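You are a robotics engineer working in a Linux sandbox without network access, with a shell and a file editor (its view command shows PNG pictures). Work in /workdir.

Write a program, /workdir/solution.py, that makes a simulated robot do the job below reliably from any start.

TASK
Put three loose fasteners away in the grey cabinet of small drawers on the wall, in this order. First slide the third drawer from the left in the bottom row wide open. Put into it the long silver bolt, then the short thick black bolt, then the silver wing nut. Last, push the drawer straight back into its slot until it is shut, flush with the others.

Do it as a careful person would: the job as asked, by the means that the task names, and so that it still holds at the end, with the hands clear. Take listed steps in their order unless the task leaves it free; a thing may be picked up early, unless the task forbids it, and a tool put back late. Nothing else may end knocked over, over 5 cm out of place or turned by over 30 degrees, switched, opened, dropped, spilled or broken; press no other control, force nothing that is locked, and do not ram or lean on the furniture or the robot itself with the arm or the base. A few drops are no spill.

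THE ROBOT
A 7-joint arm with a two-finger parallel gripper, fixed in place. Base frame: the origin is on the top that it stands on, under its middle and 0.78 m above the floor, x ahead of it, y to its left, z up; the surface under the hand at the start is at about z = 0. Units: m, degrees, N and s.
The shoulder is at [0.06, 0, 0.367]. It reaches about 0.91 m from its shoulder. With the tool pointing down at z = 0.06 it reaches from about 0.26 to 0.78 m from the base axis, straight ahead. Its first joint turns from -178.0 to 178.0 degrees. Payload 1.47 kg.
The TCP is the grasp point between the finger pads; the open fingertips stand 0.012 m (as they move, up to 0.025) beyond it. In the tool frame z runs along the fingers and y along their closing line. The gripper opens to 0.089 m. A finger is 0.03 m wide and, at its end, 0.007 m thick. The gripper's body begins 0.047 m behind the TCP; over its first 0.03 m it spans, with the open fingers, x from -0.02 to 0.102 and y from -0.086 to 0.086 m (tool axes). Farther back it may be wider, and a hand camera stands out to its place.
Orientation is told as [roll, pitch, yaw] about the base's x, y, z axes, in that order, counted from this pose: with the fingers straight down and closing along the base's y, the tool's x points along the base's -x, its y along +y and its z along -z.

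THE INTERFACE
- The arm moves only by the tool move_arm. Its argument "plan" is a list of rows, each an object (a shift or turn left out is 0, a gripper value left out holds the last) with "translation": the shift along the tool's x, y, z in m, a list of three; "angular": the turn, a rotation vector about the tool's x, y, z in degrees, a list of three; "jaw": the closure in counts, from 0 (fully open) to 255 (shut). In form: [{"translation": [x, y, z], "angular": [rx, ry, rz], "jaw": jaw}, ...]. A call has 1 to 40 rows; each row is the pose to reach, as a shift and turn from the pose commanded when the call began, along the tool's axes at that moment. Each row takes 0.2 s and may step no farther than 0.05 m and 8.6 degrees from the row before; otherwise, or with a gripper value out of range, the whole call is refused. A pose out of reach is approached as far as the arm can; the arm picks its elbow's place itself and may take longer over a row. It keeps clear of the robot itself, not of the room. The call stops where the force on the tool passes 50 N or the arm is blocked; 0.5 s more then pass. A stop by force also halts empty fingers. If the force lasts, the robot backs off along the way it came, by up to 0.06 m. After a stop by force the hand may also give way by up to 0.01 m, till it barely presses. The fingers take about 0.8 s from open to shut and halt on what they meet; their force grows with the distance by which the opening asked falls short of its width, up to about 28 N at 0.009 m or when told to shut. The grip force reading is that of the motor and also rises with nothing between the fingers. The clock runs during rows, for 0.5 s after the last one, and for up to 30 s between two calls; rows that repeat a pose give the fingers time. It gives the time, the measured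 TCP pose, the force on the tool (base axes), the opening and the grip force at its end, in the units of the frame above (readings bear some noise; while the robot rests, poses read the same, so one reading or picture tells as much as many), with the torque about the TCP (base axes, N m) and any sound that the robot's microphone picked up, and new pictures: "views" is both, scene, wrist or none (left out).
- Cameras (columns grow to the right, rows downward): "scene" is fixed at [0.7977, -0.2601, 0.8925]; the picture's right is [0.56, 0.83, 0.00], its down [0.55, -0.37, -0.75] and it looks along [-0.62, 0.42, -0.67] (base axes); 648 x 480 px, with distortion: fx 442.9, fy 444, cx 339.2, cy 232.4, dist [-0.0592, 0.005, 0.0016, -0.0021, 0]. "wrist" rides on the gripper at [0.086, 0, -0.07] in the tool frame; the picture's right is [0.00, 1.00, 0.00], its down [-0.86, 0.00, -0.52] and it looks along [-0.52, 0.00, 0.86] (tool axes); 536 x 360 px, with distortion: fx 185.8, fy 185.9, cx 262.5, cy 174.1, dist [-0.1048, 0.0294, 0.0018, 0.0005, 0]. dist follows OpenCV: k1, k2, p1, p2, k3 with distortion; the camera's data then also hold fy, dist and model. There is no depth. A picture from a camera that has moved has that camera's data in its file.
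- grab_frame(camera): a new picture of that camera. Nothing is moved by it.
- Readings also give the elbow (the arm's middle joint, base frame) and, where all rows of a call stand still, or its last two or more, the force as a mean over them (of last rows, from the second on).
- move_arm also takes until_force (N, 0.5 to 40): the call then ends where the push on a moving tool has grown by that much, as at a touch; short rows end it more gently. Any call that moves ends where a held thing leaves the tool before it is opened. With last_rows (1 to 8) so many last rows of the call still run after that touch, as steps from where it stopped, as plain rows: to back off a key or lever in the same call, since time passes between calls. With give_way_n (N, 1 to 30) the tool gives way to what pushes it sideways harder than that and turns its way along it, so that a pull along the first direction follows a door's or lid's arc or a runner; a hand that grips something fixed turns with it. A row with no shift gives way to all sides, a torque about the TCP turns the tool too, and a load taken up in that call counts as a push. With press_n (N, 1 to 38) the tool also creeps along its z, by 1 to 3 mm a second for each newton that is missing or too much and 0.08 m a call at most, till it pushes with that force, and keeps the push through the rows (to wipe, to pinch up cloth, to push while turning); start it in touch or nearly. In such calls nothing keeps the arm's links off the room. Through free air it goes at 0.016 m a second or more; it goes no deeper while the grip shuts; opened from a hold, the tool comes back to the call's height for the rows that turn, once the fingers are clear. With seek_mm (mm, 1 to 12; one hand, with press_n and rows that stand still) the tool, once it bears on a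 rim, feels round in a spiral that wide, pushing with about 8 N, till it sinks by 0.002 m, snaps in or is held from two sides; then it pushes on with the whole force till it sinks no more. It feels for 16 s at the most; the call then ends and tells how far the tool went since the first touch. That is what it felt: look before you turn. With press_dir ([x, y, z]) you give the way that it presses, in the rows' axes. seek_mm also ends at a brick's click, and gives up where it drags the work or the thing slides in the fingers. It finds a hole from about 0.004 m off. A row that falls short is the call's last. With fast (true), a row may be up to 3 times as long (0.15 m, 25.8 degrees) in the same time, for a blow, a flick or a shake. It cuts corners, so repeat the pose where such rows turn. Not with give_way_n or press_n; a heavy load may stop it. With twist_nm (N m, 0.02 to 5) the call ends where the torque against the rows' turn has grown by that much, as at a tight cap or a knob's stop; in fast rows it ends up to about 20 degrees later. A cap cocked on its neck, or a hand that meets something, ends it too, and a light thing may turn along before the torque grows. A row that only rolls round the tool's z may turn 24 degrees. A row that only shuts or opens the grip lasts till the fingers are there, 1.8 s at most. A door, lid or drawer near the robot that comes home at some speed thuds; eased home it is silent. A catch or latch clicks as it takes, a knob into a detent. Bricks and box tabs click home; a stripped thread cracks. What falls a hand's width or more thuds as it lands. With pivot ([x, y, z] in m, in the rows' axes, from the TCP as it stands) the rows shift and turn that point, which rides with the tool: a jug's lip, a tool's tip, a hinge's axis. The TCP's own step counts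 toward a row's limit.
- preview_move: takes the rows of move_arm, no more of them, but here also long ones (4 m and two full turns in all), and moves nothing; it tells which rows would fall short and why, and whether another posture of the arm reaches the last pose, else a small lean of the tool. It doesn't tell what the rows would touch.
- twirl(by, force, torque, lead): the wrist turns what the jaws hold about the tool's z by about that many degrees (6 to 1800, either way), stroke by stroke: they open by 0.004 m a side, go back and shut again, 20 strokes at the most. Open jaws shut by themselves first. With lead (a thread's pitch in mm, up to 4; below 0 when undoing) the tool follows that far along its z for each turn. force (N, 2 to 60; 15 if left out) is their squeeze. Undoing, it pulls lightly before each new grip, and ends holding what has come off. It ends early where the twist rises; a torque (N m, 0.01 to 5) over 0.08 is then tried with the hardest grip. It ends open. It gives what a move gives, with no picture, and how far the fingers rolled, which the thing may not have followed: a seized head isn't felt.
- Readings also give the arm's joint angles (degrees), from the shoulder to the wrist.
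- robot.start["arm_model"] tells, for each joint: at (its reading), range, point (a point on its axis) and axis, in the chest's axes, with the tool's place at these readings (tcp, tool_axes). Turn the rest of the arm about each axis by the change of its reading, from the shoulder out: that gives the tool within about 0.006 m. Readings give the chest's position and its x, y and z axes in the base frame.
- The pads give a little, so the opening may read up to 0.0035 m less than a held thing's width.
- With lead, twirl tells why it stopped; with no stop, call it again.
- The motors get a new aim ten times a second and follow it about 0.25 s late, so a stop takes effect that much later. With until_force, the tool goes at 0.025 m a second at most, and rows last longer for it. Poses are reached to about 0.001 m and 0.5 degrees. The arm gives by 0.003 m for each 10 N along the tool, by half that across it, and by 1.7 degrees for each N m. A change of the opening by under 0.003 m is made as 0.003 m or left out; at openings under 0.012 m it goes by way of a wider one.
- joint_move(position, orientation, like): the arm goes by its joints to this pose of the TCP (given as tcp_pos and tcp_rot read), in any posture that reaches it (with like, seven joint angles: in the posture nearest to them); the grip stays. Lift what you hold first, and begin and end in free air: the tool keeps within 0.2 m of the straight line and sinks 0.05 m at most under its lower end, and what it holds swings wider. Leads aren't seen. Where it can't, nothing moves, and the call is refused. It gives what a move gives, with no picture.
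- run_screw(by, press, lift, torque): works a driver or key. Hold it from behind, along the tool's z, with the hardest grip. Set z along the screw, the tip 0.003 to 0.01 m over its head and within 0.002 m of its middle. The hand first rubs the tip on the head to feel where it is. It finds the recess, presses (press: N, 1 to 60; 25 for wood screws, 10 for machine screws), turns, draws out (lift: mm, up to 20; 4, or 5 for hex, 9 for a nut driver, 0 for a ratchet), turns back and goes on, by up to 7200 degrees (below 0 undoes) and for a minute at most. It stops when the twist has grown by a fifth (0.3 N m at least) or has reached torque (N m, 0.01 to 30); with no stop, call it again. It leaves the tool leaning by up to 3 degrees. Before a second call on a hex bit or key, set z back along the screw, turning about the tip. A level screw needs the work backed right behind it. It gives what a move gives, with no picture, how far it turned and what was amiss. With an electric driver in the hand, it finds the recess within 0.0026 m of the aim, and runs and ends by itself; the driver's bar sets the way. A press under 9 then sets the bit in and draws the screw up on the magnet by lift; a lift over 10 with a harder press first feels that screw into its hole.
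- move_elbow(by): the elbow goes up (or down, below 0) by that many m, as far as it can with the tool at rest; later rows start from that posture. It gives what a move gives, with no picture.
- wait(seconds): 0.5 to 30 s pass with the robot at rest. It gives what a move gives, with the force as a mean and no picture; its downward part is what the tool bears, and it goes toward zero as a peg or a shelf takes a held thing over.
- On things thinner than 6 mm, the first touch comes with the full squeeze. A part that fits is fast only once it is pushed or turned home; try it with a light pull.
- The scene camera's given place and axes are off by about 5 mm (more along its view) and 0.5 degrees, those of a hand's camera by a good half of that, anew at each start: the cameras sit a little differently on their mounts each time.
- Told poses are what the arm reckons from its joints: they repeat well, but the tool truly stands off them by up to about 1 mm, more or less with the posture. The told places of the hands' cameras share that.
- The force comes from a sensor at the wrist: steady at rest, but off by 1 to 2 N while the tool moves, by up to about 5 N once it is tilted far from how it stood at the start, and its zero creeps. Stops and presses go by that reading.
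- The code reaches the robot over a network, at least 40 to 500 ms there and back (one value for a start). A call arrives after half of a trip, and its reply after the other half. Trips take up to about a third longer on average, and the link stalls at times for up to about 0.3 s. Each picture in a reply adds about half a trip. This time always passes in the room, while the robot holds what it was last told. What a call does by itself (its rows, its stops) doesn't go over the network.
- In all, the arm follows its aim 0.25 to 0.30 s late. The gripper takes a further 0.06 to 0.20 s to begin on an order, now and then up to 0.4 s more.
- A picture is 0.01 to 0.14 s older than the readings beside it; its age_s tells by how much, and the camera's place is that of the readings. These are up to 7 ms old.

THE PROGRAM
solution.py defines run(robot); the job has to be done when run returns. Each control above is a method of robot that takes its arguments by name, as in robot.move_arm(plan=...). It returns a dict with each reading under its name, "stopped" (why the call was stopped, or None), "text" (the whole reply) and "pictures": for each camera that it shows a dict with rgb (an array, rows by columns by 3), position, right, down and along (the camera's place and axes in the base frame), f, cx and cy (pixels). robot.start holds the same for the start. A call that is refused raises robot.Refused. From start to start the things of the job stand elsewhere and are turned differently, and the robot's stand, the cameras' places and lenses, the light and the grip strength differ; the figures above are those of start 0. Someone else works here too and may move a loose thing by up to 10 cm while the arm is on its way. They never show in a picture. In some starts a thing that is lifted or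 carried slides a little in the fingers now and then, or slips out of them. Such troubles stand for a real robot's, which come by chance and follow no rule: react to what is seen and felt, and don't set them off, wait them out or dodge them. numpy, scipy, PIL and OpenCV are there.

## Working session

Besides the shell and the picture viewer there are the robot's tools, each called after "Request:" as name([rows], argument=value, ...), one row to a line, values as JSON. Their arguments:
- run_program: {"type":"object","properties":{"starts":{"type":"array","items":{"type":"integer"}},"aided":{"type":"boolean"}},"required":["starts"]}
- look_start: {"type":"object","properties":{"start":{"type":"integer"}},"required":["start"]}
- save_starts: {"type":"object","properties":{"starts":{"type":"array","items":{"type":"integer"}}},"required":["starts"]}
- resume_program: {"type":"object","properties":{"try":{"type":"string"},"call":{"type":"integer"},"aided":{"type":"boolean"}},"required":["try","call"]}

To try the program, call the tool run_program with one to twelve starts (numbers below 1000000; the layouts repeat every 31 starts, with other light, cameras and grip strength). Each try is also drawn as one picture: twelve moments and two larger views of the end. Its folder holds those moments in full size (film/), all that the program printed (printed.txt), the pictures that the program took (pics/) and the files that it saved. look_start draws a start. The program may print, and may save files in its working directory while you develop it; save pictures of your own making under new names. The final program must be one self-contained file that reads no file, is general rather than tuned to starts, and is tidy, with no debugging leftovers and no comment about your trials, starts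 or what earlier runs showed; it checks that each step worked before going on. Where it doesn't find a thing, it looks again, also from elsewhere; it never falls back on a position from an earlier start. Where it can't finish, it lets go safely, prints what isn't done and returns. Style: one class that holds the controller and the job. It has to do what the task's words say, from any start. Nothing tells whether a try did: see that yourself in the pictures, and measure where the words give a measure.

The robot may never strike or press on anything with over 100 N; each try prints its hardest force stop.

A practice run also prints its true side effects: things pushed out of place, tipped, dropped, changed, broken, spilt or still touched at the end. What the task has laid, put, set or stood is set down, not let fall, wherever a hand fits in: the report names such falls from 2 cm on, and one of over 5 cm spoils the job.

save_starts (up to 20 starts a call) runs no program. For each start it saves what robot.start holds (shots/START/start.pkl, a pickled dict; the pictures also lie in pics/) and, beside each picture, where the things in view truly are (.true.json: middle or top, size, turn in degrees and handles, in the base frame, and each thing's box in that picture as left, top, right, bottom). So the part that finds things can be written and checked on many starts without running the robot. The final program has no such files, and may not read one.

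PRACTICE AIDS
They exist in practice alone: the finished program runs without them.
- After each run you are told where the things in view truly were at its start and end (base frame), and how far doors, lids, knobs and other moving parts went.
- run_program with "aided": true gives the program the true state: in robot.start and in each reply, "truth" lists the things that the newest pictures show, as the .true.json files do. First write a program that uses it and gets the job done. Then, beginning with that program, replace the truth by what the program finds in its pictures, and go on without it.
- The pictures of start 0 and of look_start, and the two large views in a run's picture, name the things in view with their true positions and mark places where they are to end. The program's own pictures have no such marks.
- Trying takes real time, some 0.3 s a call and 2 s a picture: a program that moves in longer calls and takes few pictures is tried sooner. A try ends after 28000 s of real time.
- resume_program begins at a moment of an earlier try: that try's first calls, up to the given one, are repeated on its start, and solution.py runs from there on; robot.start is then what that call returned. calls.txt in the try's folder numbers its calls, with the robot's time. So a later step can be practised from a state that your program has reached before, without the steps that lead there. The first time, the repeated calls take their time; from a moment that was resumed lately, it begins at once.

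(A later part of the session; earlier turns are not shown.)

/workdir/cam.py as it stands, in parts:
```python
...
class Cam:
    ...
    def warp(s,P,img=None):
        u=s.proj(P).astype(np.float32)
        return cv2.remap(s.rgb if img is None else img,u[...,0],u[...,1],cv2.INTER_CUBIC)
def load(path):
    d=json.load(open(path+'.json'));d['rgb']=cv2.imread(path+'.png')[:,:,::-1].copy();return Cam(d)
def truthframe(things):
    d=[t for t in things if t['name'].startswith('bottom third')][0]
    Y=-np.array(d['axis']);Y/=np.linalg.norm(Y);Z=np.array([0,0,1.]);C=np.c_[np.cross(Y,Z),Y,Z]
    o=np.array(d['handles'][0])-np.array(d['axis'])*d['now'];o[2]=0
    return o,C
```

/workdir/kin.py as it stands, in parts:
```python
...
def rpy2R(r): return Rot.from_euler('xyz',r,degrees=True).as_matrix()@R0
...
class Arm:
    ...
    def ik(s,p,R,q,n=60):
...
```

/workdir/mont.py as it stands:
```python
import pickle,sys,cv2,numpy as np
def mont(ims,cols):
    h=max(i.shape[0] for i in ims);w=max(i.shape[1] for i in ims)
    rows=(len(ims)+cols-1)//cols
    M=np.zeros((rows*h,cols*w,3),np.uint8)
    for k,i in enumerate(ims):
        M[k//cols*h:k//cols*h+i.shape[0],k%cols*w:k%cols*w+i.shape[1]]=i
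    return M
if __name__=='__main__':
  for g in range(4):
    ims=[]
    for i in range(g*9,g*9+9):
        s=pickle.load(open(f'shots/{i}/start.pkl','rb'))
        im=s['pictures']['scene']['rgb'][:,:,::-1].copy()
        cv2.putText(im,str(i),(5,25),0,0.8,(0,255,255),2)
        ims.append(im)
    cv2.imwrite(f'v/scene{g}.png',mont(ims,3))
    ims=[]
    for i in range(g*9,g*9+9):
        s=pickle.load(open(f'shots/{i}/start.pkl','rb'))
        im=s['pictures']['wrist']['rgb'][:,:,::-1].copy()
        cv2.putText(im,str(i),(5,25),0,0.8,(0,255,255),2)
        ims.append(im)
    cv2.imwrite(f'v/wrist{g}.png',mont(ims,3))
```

```bash
cd /workdir; cat > t5.py <<'E'
from cam import *
from mont import mont
ims=[]
for i,k in ((13,'scene'),(0,'scene'),(21,'scene')):
    s=pickle.load(open(f'shots/{i}/start.pkl','rb'));c=Cam(s['pictures'][k])
    X,Y=np.meshgrid(np.arange(-.3,.3,.001),np.arange(.3,-.3,-.001))
    im=cv2.convertScaleAbs(c.warp(np.stack([X,Y,X*0+.1],-1))[:,:,::-1].copy(),alpha=2)
    for a in range(0,600,50):
        for b in range(0,600,50): cv2.circle(im,(a,b),3 if a==300 or b==300 else 1,(0,0,255),-1)
    ims.append(im)
A=mont(ims,3)
s=pickle.load(open(f'shots/7/start.pkl','rb'));c=Cam(s['pictures']['wrist'])
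o,C=truthframe(json.load(open('shots/7/pics/000_scene.true.json'))['things'])
X,Y=np.meshgrid(np.arange(-.6,.6,.001/1.5),np.arange(.2,-.7,-.001/1.5))
im=cv2.convertScaleAbs(c.warp(o+np.stack([X,Y,X*0],-1)@C.T)[:,:,::-1].copy(),alpha=1.3)
for a in range(0,1800,150):
    for b in range(0,1350,150): cv2.circle(im,(a,b),4 if a==900 or b==300 else 2,(0,0,255),-1)
cv2.imwrite('v/a.png',cv2.resize(np.vstack([A,im[:,:1800]]),None,fx=.75,fy=.75,interpolation=cv2.INTER_AREA))
E
python3 t5.py; python3 - <<'E'
import pickle,numpy as np
seen={}
for f in ('runs/004_start27/log.pkl','runs/005_start27/log.pkl'):
  for tag,r in pickle.load(open(f,'rb')):
    for t in r.get('truth',[]):
        if 'drawer' not in t['name'] and t['name'] not in seen:
            seen[t['name']]=1; print(t['name'],(np.array(t.get('centre',t.get('top')))-[.518,.468,0]).round(3),t.get('size'),t.get('yaw'))
E
```

```text
bolt [ 0.011 -0.399  0.009] [0.058, 0.02, 0.017] -64.0
black bolt [ 0.077 -0.409  0.008] [0.032, 0.019, 0.016] -89.0
wing nut [ 0.088 -0.523  0.01 ] [0.038, 0.012, 0.019] -75.0
drill lever [-0.323 -0.182  0.263] None None
bath lid [ 0.142 -0.026  0.196] [0.262, 0.168, 0.031] 0.0
ultrasonic bath [ 0.142 -0.026  0.09 ] [0.27, 0.176, 0.18] 0.0
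drill switch [-0.368 -0.179  0.192] None None
brass pulley [ 0.047 -0.218  0.011] [0.033, 0.033, 0.021] 0.0
inspection stamp [ 0.122 -0.198  0.031] [0.044, 0.022, 0.062] 23.0
digital scale [-0.093 -0.223  0.009] [0.17, 0.22, 0.018] 0.0
digital scale tare button [-0.038 -0.309  0.019] None None
steel gear [ 0.047 -0.288  0.009] [0.038, 0.038, 0.018] 0.0
job card [ 0.167 -0.313  0.001] [0.127, 0.076, 0.002] -6.0
ink pad [ 0.217 -0.193  0.008] [0.11, 0.144, 0.016] 0.0
aluminium blank [-0.243 -0.223  0.006] [0.04, 0.03, 0.012] 14.0
ultrasonic bath timer knob [ 0.176 -0.122  0.032] None None
measuring jug [ 0.344 -0.297  0.065] [0.138, 0.098, 0.13] -50.0
hand file [-0.354 -0.28   0.011] [0.245, 0.023, 0.022] -176.0
drill chip [-0.18  -0.333  0.002] [0.007, 0.004, 0.004] 42.0
soap cup [ 0.31  -0.163  0.035] [0.054, 0.054, 0.07] -12.0
```

View /workdir/v/a.png

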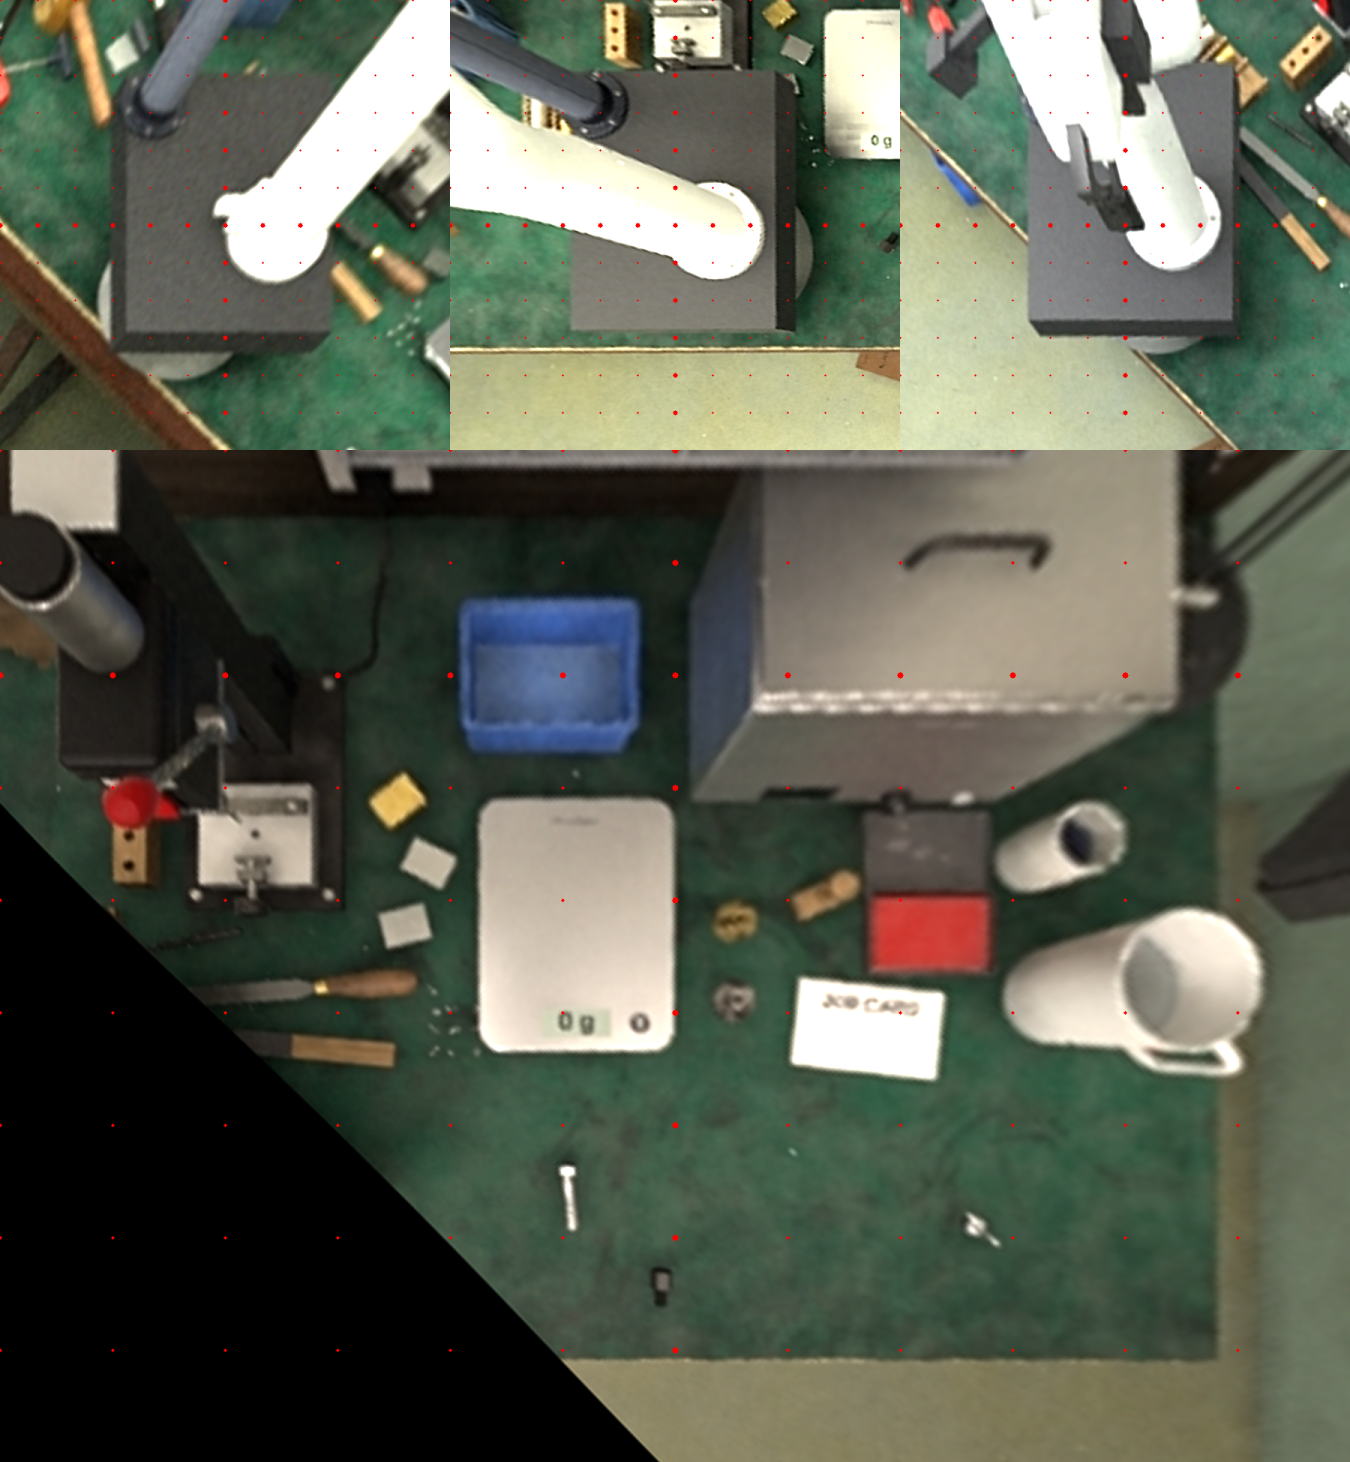

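```bash
cd /workdir; cat > t6.py <<'E'
import pickle,numpy as np
from kin import *
np.set_printoptions(precision=0,suppress=True,linewidth=200)
for f in ('runs/004_start27/log.pkl','runs/005_start27/log.pkl'):
    L=[(t,r) for t,r in pickle.load(open(f,'rb')) if 'tcp_pos' in r]
    a=Arm(L[0][1])
    for (t0,r0),(t1,r1) in zip(L,L[1:]):
        q=np.radians(r0['joint angles']);p0=np.array(r0['tcp_pos']);p1=np.array(r1['tcp_pos']);Ra=rpy2R(r0['tcp_rot']);Rb=rpy2R(r1['tcp_rot'])
        if np.linalg.norm(p1-p0)<.05 and t1!='g2': continue
        w=Rot.from_matrix(Ra.T@Rb).as_rotvec()
        for u in np.linspace(0,1,30):
            q=a.ik(p0+u*(p1-p0),Ra@Rot.from_rotvec(w*u).as_matrix(),q)
            if q is None: break
        print(t1,np.array(r1['joint angles']),None if q is None else np.degrees(q)-r1['joint angles'])
E
python3 t6.py
cat > t7.py <<'E'
import pickle,numpy as np,json
from kin import *
from cam import truthframe
np.set_printoptions(precision=0,suppress=True,linewidth=200)
def axes(z,x):
    z=np.array(z,float);z/=np.linalg.norm(z);x=np.array(x,float);x-=z*(x@z);x/=np.linalg.norm(x)
    return np.c_[x,np.cross(z,x),z]
for i in (0,3,18,6,4,24):
    s=pickle.load(open(f'shots/{i}/start.pkl','rb'));a=Arm(s)
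    o,C=truthframe(json.load(open(f'shots/{i}/pics/000_scene.true.json'))['things'])
    print(i,(C.T@(np.array([.06,0,0])-o))[:2]*1000)
    for pitch in (10,25):
        t=np.radians(pitch);R=C@axes([0,np.cos(t),-np.sin(t)],[0,0,1])
        for P in ((0,-.015,.264),(0,-.17,.264),(0,-.15,.34)):
            p=o+C@np.array(P);w=p-.247*R[:,2];az=np.arctan2(w[1],w[0]-.06)
            q=a.ik(p,R,np.array([az,0,0,2,1.5,1.2,-2.3]))
            if q is not None:
              for _ in range(20):
                q2=q.copy();q2[2]*=.5;q2=a.ik(p,R,q2)
                if q2 is not None:q=q2
            print('  ',pitch,np.array(P)*1000,None if q is None else np.degrees(q))
    for tilt,P in ((15,(0,-.03,.26)),(3,(0,-.088,.26)),(10,(0,-.1,.35))):
        R=C@Rot.from_euler('x',tilt,degrees=True).as_matrix()@axes([0,0,-1],[0,-1,0]);p=o+C@np.array(P);az=np.arctan2(p[1],p[0]-.06)
        q=a.ik(p,R,np.array([az,0.2,0,1.7,0,1,2.3]));print('  place',tilt,None if q is None else np.degrees(q))
E
python3 t7.py
```

```text
view1 [  10.   -8.  -10.  131.   72.   78. -121.] None
v2 [  22.   21.   -7.  121.   97.   75. -141.] [-5. -0.  5.  0. -1. -2. -0.]
v3 [  27.   27.   -3.  115.  104.   68. -142.] [ 0. -0. -0.  0.  0.  0. -0.]
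v5 [  35.   15.   -4.  111.   79.   50. -113.] [ 1. -0. -1. -0.  0. -0. -0.]
v6 [-23.  67.  85. 145.   6. -66. -70.] [  65.  -70.  -82.   -6.  163.  108. -103.]
v8 [-101.   46.  124.  139.   10.   46.  -71.] [ 0.  0. -0.  0. -0. -0.  0.]
g1 [-36.  13.   4.  71.  -1.  96. -43.] [-45.  11.  63.  -1. -21.   3.  13.]
g2 [ -42.   14.   10.   70.   -2.   96. -132.] [-1. -0.  1.  0. -0.  0.  0.]
g1 [ -2.  11.   4.  62. -30. 100. -93.] None
view1 [  22.   13.  -11.  122.   92.   77. -134.] [-21.  -0.  23.   0.  -3.  -4.  -0.]
pre [  31.   30.   -6.  114.  106.   69. -144.] [-2. -0.  2. -0. -1. -1. -0.]
pull [  28.   28.   -7.  117.  104.   72. -144.] [ 0. -0. -0. -0.  0.  0. -0.]
pull [  23.   26.  -10.  121.   98.   77. -145.] [ 0. -0. -0.  0.  0.  0.  0.]
up [  23.    9.  -12.  122.   83.   71. -127.] [ 1. -0. -1.  0.  0.  0. -0.]
over [ 37.  16.  -3.  84.  11.  74. 122.] None
over2 [ 39.  20.  -2.  92.  12.  60. 122.] [ 0.  0. -0. -0.  0.  0. -0.]
in [ 37.  26.   2.  96.  11.  51. 123.] [ 2.  0. -3. -0.  2.  0. -1.]
out [ 36.  19.   1.  90.  10.  63. 124.] [ 0. -0. -0.  0.  0. -0.  0.]
out [ 30.   7.  -5. 105.   1.  68. 115.] [ 0. -0. -0. -0.  0. -0. -0.]
bolt [ 18.  16. -10. 127.   5.  37.  94.] [ 0.  0. -0. -0.  0.  0. -0.]
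bolt [ 16.  33.  -7. 126.  10.  22.  91.] [-0.  0.  0.  0. -0. -0.  0.]
black bolt [ 16.  26. -10. 112.   7.  43.  91.] [-0. -0.  0.  0. -0. -0.  0.]
black bolt [ 14.  41.  -8. 110.  10.  29.  89.] [-0. -0.  0.  0. -0. -0.  0.]
wing nut [  6.  28. -12. 110.   8.  44.  78.] [-0. -0.  0. -0. -0.  0.  0.]
wing nut [  3.  43.  -9. 108.  12.  31.  76.] [-0. -0.  0.  0. -0. -0.  0.]
0 [-258. -468.]
   10 [  0. -15. 264.] [  44.    9.    0.  144.  127.   63. -159.]
   10 [   0. -170.  264.] [  16.   -3.    0.  161.  101.   75. -158.]
   10 [   0. -150.  340.] [  22.  -19.    0.  161.  101.   69. -142.]
   25 [  0. -15. 264.] [  50.    3.    0.  141.  118.   41. -145.]
   25 [   0. -170.  264.] [  25.  -14.    0.  160.   96.   56. -142.]
   25 [   0. -150.  340.] [  30.  -26.    0.  158.   89.   52. -125.]
  place 15 [ 58.   4.  -0. 128.  14.  36. 137.]
  place 3 [ 56.   1.  -1. 128.   2.  48. 144.]
  place 10 [ 54. -10.  -1. 127.   7.  56. 139.]
3 [-208. -518.]
   10 [  0. -15. 264.] [  56.   10.    0.  142.  139.   58. -162.]
   10 [   0. -170.  264.] [  33.   -7.    0.  165.  117.   69. -160.]
   10 [   0. -150.  340.] [  40.  -23.    0.  163.  116.   58. -144.]
   25 [  0. -15. 264.] [  61.    6.    0.  137.  131.   35. -150.]
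   25 [   0. -170.  264.] [  43.  -17.    0.  162.  112.   46. -144.]
   25 [   0. -150.  340.] [  48.  -28.    0.  159.  102.   38. -125.]
  place 15 [ 66.   8.  -1. 124.  11.  35. 147.]
  place 3 [ 65.   4.  -2. 124.   2.  49. 152.]
  place 10 [ 63.  -8.  -2. 124.   6.  55. 149.]
18 [-276. -426.]
   10 [  0. -15. 264.] [  -9.    7.    0.  147.  119.   66. -158.]
   10 [   0. -170.  264.] [ -39.   -2.    0.  159.   91.   79. -157.]
   10 [   0. -150.  340.] [ -34.  -18.    0.  160.   92.   76. -141.]
   25 [  0. -15. 264.] [  -2.    0.    0.  145.  111.   46. -144.]
   25 [   0. -170.  264.] [ -31.  -14.    0.  160.   87.   62. -142.]
   25 [   0. -150.  340.] [ -27.  -26.    0.  158.   82.   60. -125.]
  place 15 [  8.   0.  -1. 132.  15.  36. 131.]
  place 3 [  6.  -3.  -1. 133.   3.  48. 138.]
  place 10 [  3. -14.  -1. 130.   8.  57. 133.]
6 [-476. -561.]
   10 [  0. -15. 264.] [  81.   41.    0.   94.  110.   58. -138.]
   10 [   0. -170.  264.] [  65.   30.    0.  113.  100.   70. -143.]
   10 [   0. -150.  340.] [  68.   22.    0.  112.   99.   67. -134.]
   25 [  0. -15. 264.] [  84.   38.    0.   92.   94.   45. -122.]
   25 [   0. -170.  264.] [  69.   24.    0.  113.   89.   56. -131.]
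   25 [   0. -150.  340.] [  71.   18.    0.  110.   84.   55. -120.]
  place 15 [ 89.  45.   1.  66.  11.  59. 130.]
  place 3 [ 89.  43.  -0.  67.   2.  68. 133.]
  place 10 [ 87.  34.  -0.  68.   8.  71. 129.]
4 [-426. -476.]
   10 [  0. -15. 264.] [ -14.   28.    0.  116.  110.   64. -146.]
   10 [   0. -170.  264.] [ -34.   20.    0.  129.   94.   76. -148.]
   10 [   0. -150.  340.] [ -31.   10.    0.  129.   94.   73. -138.]
   25 [  0. -15. 264.] [ -10.   23.    0.  114.   98.   49. -133.]
   25 [   0. -170.  264.] [ -29.   13.    0.  129.   86.   61. -137.]
   25 [   0. -150.  340.] [ -27.    5.    0.  127.   82.   60. -125.]
  place 15 [ -3.  25.   2.  99.  14.  47. 124.]
  place 3 [ -4.  22.   0.  99.   3.  56. 130.]
  place 10 [ -7.  13.   0.  98.   9.  62. 125.]
24 [-369. -458.]
   10 [  0. -15. 264.] [ -58.   20.    0.  129.  114.   65. -151.]
   10 [   0. -170.  264.] [ -80.   12.    0.  141.   94.   77. -152.]
   10 [   0. -150.  340.] [ -77.    0.    0.  141.   94.   74. -141.]
   25 [  0. -15. 264.] [ -53.   15.    0.  127.  103.   48. -138.]
   25 [   0. -170.  264.] [ -74.    4.    0.  141.   87.   61. -140.]
   25 [   0. -150.  340.] [ -71.   -6.    0.  139.   83.   60. -127.]
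  place 15 [-45.  15.   1. 113.  15.  42. 126.]
  place 3 [-46.  13.  -0. 113.   3.  52. 133.]
  place 10 [-49.   3.   0. 112.   9.  59. 127.]
```

```bash
cd /workdir; cat > t8.py <<'E'
# triangulate lamp / drill extents from scene pictures
from cam import *
def ray(c,u):
    K=np.array([[c.f[0],0,c.c[0]],[0,c.f[1],c.c[1]],[0,0,1]])
    x=cv2.undistortPoints(np.array([[u]],float),K,c.k)[0,0]; d=c.M.T@np.r_[x,1]; return d/np.linalg.norm(d)
def tri(obs):
    A=np.zeros((3,3));b=np.zeros(3)
    for i,u in obs:
        s=pickle.load(open(f'shots/{i}/start.pkl','rb'));c=Cam(s['pictures']['scene'])
        o,C=truthframe(json.load(open(f'shots/{i}/pics/000_scene.true.json'))['things'])
        d=C.T@ray(c,u);p=C.T@(c.o-o);M=np.eye(3)-np.outer(d,d);A+=M;b+=M@p
    return np.linalg.solve(A,b).round(3)
print('lamp top',tri([(22,(505,135)),(20,(473,215)),(12,(440,120))]))
print('lamp rim centre',tri([(22,(502,175)),(20,(443,275)),(12,(442,160))]))
print('drill top',tri([(22,(203,193)),(20,(392,138)),(12,(125,242))]))
print('cab top front right',tri([(22,(399,82)),(20,(505,120)),(12,(326,83))]))
E
python3 t8.py
```

```text
lamp top [ 0.371 -0.15   0.438]
lamp rim centre [ 0.377 -0.178  0.337]
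drill top [-0.369 -0.101  0.298]
cab top front right [ 0.14  -0.004  0.517]
```

```bash
cd /workdir && ls && cat kin.py explib.py cam.py mont.py mm.py && ls runs/006_start22 | head -20
```

```text
cam.py
e1.py
e2.py
e3.py
explib.py
kin.py
mm.py
mont.py
pics
runs
shots
solution.py
start0
summ.py
summ2.py
t1.py
t2.py
t3.py
t4.py
t5.py
t6.py
t7.py
t8.py
v
import numpy as np
from scipy.spatial.transform import Rotation as Rot
R0=np.diag([-1.,1,-1])
def rpy2R(r): return Rot.from_euler('xyz',r,degrees=True).as_matrix()@R0
def R2rpy(R): return Rot.from_matrix(R@R0).as_euler('xyz',degrees=True)
class Arm:
    def __init__(s,start):
        m=start['arm_model']; c=np.array(start['chest position'])
        s.at=np.radians(m['at']); s.lim=np.radians(m['range'])
        s.pt=np.array(m['point'])+c; s.ax=np.array(m['axis']); s.ax/=np.linalg.norm(s.ax,axis=1)[:,None]
        s.tcp=np.array(m['tcp'])+c; s.R=Rot.from_matrix(np.array(m['tool_axes']).T).as_matrix()
    def fk(s,q):
        R=np.eye(3);t=np.zeros(3);P=[];A=[]
        Rs=Rot.from_rotvec(s.ax*(q-s.at)[:,None]).as_matrix()
        for i in range(7):
            P.append(R@s.pt[i]+t);A.append(R@s.ax[i])
            t=t+R@(s.pt[i]-Rs[i]@s.pt[i]);R=R@Rs[i]
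        return R@s.tcp+t,R@s.R,np.array(P),np.array(A)
    def ik(s,p,R,q,n=60):
        q=q.copy()
        for _ in range(n):
            p0,R0_,P,A=s.fk(q)
            e=np.r_[p-p0,0.3*Rot.from_matrix(R@R0_.T).as_rotvec()]
            if np.linalg.norm(e)<2e-4: return q
            J=np.vstack([np.cross(A,p0-P).T,0.3*A.T])
            d=J.T@np.linalg.solve(J@J.T+4e-4*np.eye(6),e)
            q=np.clip(q+d*min(1,0.4/np.abs(d).max()),s.lim[:,0]+.03,s.lim[:,1]-.03)
        return None
import pickle
class X:
    def __init__(s,robot):
        s.r=robot; s.st=robot.start; s.arm=Arm(robot.start) if 'arm_model' in robot.start else None; s.log=[]; s.note(robot.start,'start')
    def note(s,rep,tag=''):
        s.last=rep; s.p=np.array(rep['tcp_pos']); s.R=rpy2R(rep['tcp_rot']); s.q=np.radians(rep['joint angles'])
        s.log.append((tag,rep)); s.show(tag,rep)
        return rep
    def save(s): pickle.dump(s.log,open('log.pkl','wb'))
    def frame(s):
        d=[t for t in s.st['truth'] if t['name'].startswith('bottom third')][0]
        Y=-np.array(d['axis']);Y/=np.linalg.norm(Y);Z=np.array([0,0,1.]);s.C=np.c_[np.cross(Y,Z),Y,Z]
        s.o=np.array(d['handles'][0]);s.o[2]=0
    def W(s,*p): return s.o+s.C@np.array(p)
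    def line(s,p,R=None,step=.04,jaw=None,tag='',**k):
        R=s.R if R is None else R
        d=s.R.T@(p-s.p); w=Rot.from_matrix(s.R.T@R).as_rotvec(degrees=True)
        n=max(1,int(np.ceil(max(np.linalg.norm(d)/step,np.linalg.norm(w)/8))))
        plan=[{'translation':(d*i/n).tolist(),'angular':(w*i/n).tolist()} for i in range(1,n+1)]
        if jaw is not None: plan[0]['jaw']=jaw
        return s.note(s.r.move_arm(plan=plan,**k),tag)
    def jaw(s,j,**k): return s.note(s.r.move_arm(plan=[{'jaw':j}],**k),'jaw')
    def jm(s,p,R,tag=''):
        az=np.arctan2(p[1],p[0]-.06); best=None
        for j7 in (-2,0,2):
          for j5 in (-1.2,0,1.2):
            q=s.arm.ik(p,R,np.array([az,-.2,0,1.6,j5,1.4,j7]))
            if q is not None:
                c=abs(q[2])+.3*abs(q[4])+.1*np.abs(q-s.q).sum()
                if best is None or c<best[0]: best=(c,q)
        print('like',np.degrees(best[1]).round())
        return s.note(s.r.joint_move(position=p.tolist(),orientation=R2rpy(R).tolist(),like=np.degrees(best[1]).tolist()),tag)
    def pic(s,cam,tag=''):
        rep=s.r.grab_frame(camera=cam); s.log.append((tag,rep)); print('pic',tag,list(rep.keys())); return rep
def axes(z,x):
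    z=np.array(z,float);z/=np.linalg.norm(z);x=np.array(x,float);x-=z*(x@z);x/=np.linalg.norm(x)
    return np.c_[x,np.cross(z,x),z]
def _show(s,tag,rep):
    p=(s.C.T@(s.p-s.o)).round(4) if hasattr(s,'C') else s.p
    ex=[l for l in rep['text'].split('\n') if ':' not in l or l.startswith(('stopped','sound'))]
    print(tag,rep['time_s'],p,'F',rep['contact_force'],rep.get('mean force'),'T',rep['torque'],'w',rep['width'],rep['gripper_force'],np.round(rep['joint angles']).astype(int),(rep['stopped'] or '')[:40],[e for e in ex if not e.startswith('stopped')])
X.show=_show
import numpy as np,cv2,json,pickle
class Cam:
    def __init__(s,d):
        s.rgb=np.asarray(d['rgb']); s.o=np.array(d['position'],float)
        M=np.array([d['right'],d['down'],d['along']],float); U,_,V=np.linalg.svd(M); s.M=U@V
        s.f=np.array([d['f'],d.get('fy',d['f'])]); s.c=np.array([d['cx'],d['cy']]); s.k=np.array(d.get('dist',[0]*5),float)
    def proj(s,P):
        v=(np.asarray(P)-s.o)@s.M.T; z=np.maximum(v[...,2],1e-3); x=v[...,0]/z;y=v[...,1]/z
        r=x*x+y*y;k1,k2,p1,p2,k3=s.k;g=1+r*(k1+r*(k2+r*k3))
        u=np.stack([x*g+2*p1*x*y+p2*(r+2*x*x),y*g+p1*(r+2*y*y)+2*p2*x*y],-1)*s.f+s.c
        u[(v[...,2]<0.01)|(r>4)]=-1e4
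        return u
    def warp(s,P,img=None):
        u=s.proj(P).astype(np.float32)
        return cv2.remap(s.rgb if img is None else img,u[...,0],u[...,1],cv2.INTER_CUBIC)
def load(path):
    d=json.load(open(path+'.json'));d['rgb']=cv2.imread(path+'.png')[:,:,::-1].copy();return Cam(d)
def truthframe(things):
    d=[t for t in things if t['name'].startswith('bottom third')][0]
    Y=-np.array(d['axis']);Y/=np.linalg.norm(Y);Z=np.array([0,0,1.]);C=np.c_[np.cross(Y,Z),Y,Z]
    o=np.array(d['handles'][0])-np.array(d['axis'])*d['now'];o[2]=0
    return o,C
import pickle,sys,cv2,numpy as np
def mont(ims,cols):
    h=max(i.shape[0] for i in ims);w=max(i.shape[1] for i in ims)
    rows=(len(ims)+cols-1)//cols
    M=np.zeros((rows*h,cols*w,3),np.uint8)
    for k,i in enumerate(ims):
        M[k//cols*h:k//cols*h+i.shape[0],k%cols*w:k%cols*w+i.shape[1]]=i
    return M
if __name__=='__main__':
  for g in range(4):
    ims=[]
    for i in range(g*9,g*9+9):
        s=pickle.load(open(f'shots/{i}/start.pkl','rb'))
        im=s['pictures']['scene']['rgb'][:,:,::-1].copy()
        cv2.putText(im,str(i),(5,25),0,0.8,(0,255,255),2)
        ims.append(im)
    cv2.imwrite(f'v/scene{g}.png',mont(ims,3))
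    ims=[]
    for i in range(g*9,g*9+9):
        s=pickle.load(open(f'shots/{i}/start.pkl','rb'))
        im=s['pictures']['wrist']['rgb'][:,:,::-1].copy()
        cv2.putText(im,str(i),(5,25),0,0.8,(0,255,255),2)
        ims.append(im)
    cv2.imwrite(f'v/wrist{g}.png',mont(ims,3))
import sys,cv2
from mont import mont
out,cols,sc=sys.argv[1],int(sys.argv[2]),float(sys.argv[3])
ims=[]
for f in sys.argv[4:]:
    im=cv2.imread(f); im=cv2.resize(im,None,fx=sc,fy=sc,interpolation=cv2.INTER_CUBIC)
    cv2.putText(im,'/'.join(f.split('/')[-3::2]),(5,15),0,0.5,(0,255,255),1); ims.append(im)
cv2.imwrite(out,mont(ims,cols))
calls.txt
film
film.png
log.pkl
pics
printed.txt
solution.py
```

```bash
cd /workdir && cat e3.py; python3 - <<'E'
import pickle,json
s=pickle.load(open('shots/3/start.pkl','rb'))
print(s.keys())
print(s['arm_model'])
t=json.load(open('shots/3/pics/000_scene.true.json'))
print(type(t), t.keys() if isinstance(t,dict) else len(t))
T=t['things'] if isinstance(t,dict) else t
for x in T:
    if any(k in x['name'] for k in ('bolt','nut','drawer','cabinet')): print(x)
E
```

```text
def run(robot):
    s=X(robot); s.frame()
    try:
        def fw(pitch): 
            a=np.radians(pitch); return s.C@axes([0,np.cos(a),-np.sin(a)],[0,0,1])
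        def dn(tilt,psi):
            return s.C@Rot.from_euler('zx',[psi,tilt],degrees=True).as_matrix()@axes([0,0,-1],[0,-1,0])
        s.jm(s.W(-.0,-.15,.36),fw(10),'view1')
        s.line(s.W(0,-.04,.264),fw(10),jaw=45,tag='pre')
        s.line(s.W(0,-.015,.264),fw(10),tag='at',step=.01)
        s.jaw(255)
        p0=s.p.copy()
        s.line(p0-s.C[:,1]*.11,fw(10),step=.01,tag='pull')
        s.line(p0-s.C[:,1]*.127,fw(10),step=.003,tag='pull')
        s.jaw(45)
        s.line(s.p-s.C[:,1]*.04,tag='away')
        s.line(s.W(0,-.17,.36),fw(20),tag='up')
        s.jm(s.W(0,-.10,.40),dn(12,0),'over')
        def probe(X,Y,tilt,psi,jaw,views='none'):
            R=dn(tilt,psi); top=s.W(X,Y-.07*np.tan(np.radians(tilt)),.32)
            s.line(top,R,jaw=jaw,tag='  top')
            s.line(s.W(X,Y-.02*np.tan(np.radians(tilt)),.27),R,step=.02,tag='  mid')
            s.line(s.W(X,Y+.01*np.tan(np.radians(tilt)),.24),R,step=.002,until_force=2.5,views=views,tag=f'PROBE {X,Y,tilt,psi,jaw}')
            s.line(top,R,tag='  top')
        probe(0,-.057,10,45,254,'both')
        probe(0,-.057,10,45,215)
        probe(0,-.057,10,30,215)
        probe(0,-.07,5,0,215)
        probe(0.004,-.07,5,0,215)
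        probe(-0.004,-.07,5,0,215)
        probe(0,-.07,5,0,225)
        probe(0,-.07,5,0,190)
        probe(0,-.085,0,0,215)
        probe(0,-.03,18,0,215,'both')
        probe(0,-.035,18,35,215,'both')
        probe(0,-.075,3,30,215)
        s.line(s.W(0,-.2,.38),views='both',tag='out')
    finally: s.save()
dict_keys(['stopped', 'text', 'time_s', 'tcp_pos', 'tcp_rot', 'contact_force', 'torque', 'width', 'gripper_force', 'joint angles', 'elbow', 'chest position', 'chest axes', 'pictures', 'arm_model'])
{'at': [52.56, -37.42, -10.59, 116.59, -6.52, 100.28, -137.06], 'range': [[-175.0, 175.0], [-116.0, 118.0], [-175.0, 175.0], [-3.0, 181.0], [-175.0, 175.0], [-95.0, 178.0], [-175.0, 175.0]], 'point': [[0.06, 0.0, 0.0], [0.06, 0.0, 0.0], [-0.0482, -0.1414, 0.2327], [-0.0156, -0.1147, 0.2641], [0.2269, 0.0991, 0.401], [0.2269, 0.0991, 0.401], [0.2826, 0.1509, 0.3041]], 'axis': [[0.0, 0.0, 1.0], [-0.794, 0.6079, 0.0], [-0.3694, -0.4825, 0.7942], [-0.6918, 0.7134, 0.1116], [0.7201, 0.6704, 0.1786], [-0.6814, 0.7319, -0.0001], [0.0003, 0.0, -1.0]], 'slides': [False, False, False, False, False, False, False], 'tcp': [0.2826, 0.1509, 0.1543], 'tool_axes': [[-1.0, -0.0002, -0.0003], [-0.0002, 1.0, 0.0], [0.0003, 0.0, -1.0]]}
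<class 'dict'> dict_keys(['time_s', 'things'])
{'name': 'bottom third small parts cabinet drawer', 'centre': [0.268, 0.601, 0.249], 'handles': [[0.268, 0.518, 0.264]], 'moves': 'slides', 'axis': [0.0, -1.0, 0.0], 'now': 0.0, 'shut_open': [0.0, 0.125], 'box': [405, 195, 425, 214]}
{'name': 'bolt', 'centre': [0.224, -0.07, 0.009], 'size': [0.058, 0.02, 0.017], 'yaw': -152.0, 'tilt': 0, 'foot_top_z': [0.0, 0.017], 'box': [310, 331, 326, 336]}
{'name': 'bottom third small parts cabinet drawer inside', 'top': [0.268, 0.602, 0.232], 'size': [0.083, 0.145], 'yaw': 0.0}
{'name': 'black bolt', 'centre': [0.481, 0.02, 0.008], 'size': [0.032, 0.019, 0.016], 'yaw': 134.0, 'tilt': 0, 'foot_top_z': [0.0, 0.016], 'box': [392, 342, 398, 350]}
{'name': 'wing nut', 'centre': [0.633, 0.066, 0.01], 'size': [0.038, 0.012, 0.019], 'yaw': 7.0, 'tilt': 0, 'foot_top_z': [0.0, 0.019], 'box': [434, 351, 445, 358]}
```

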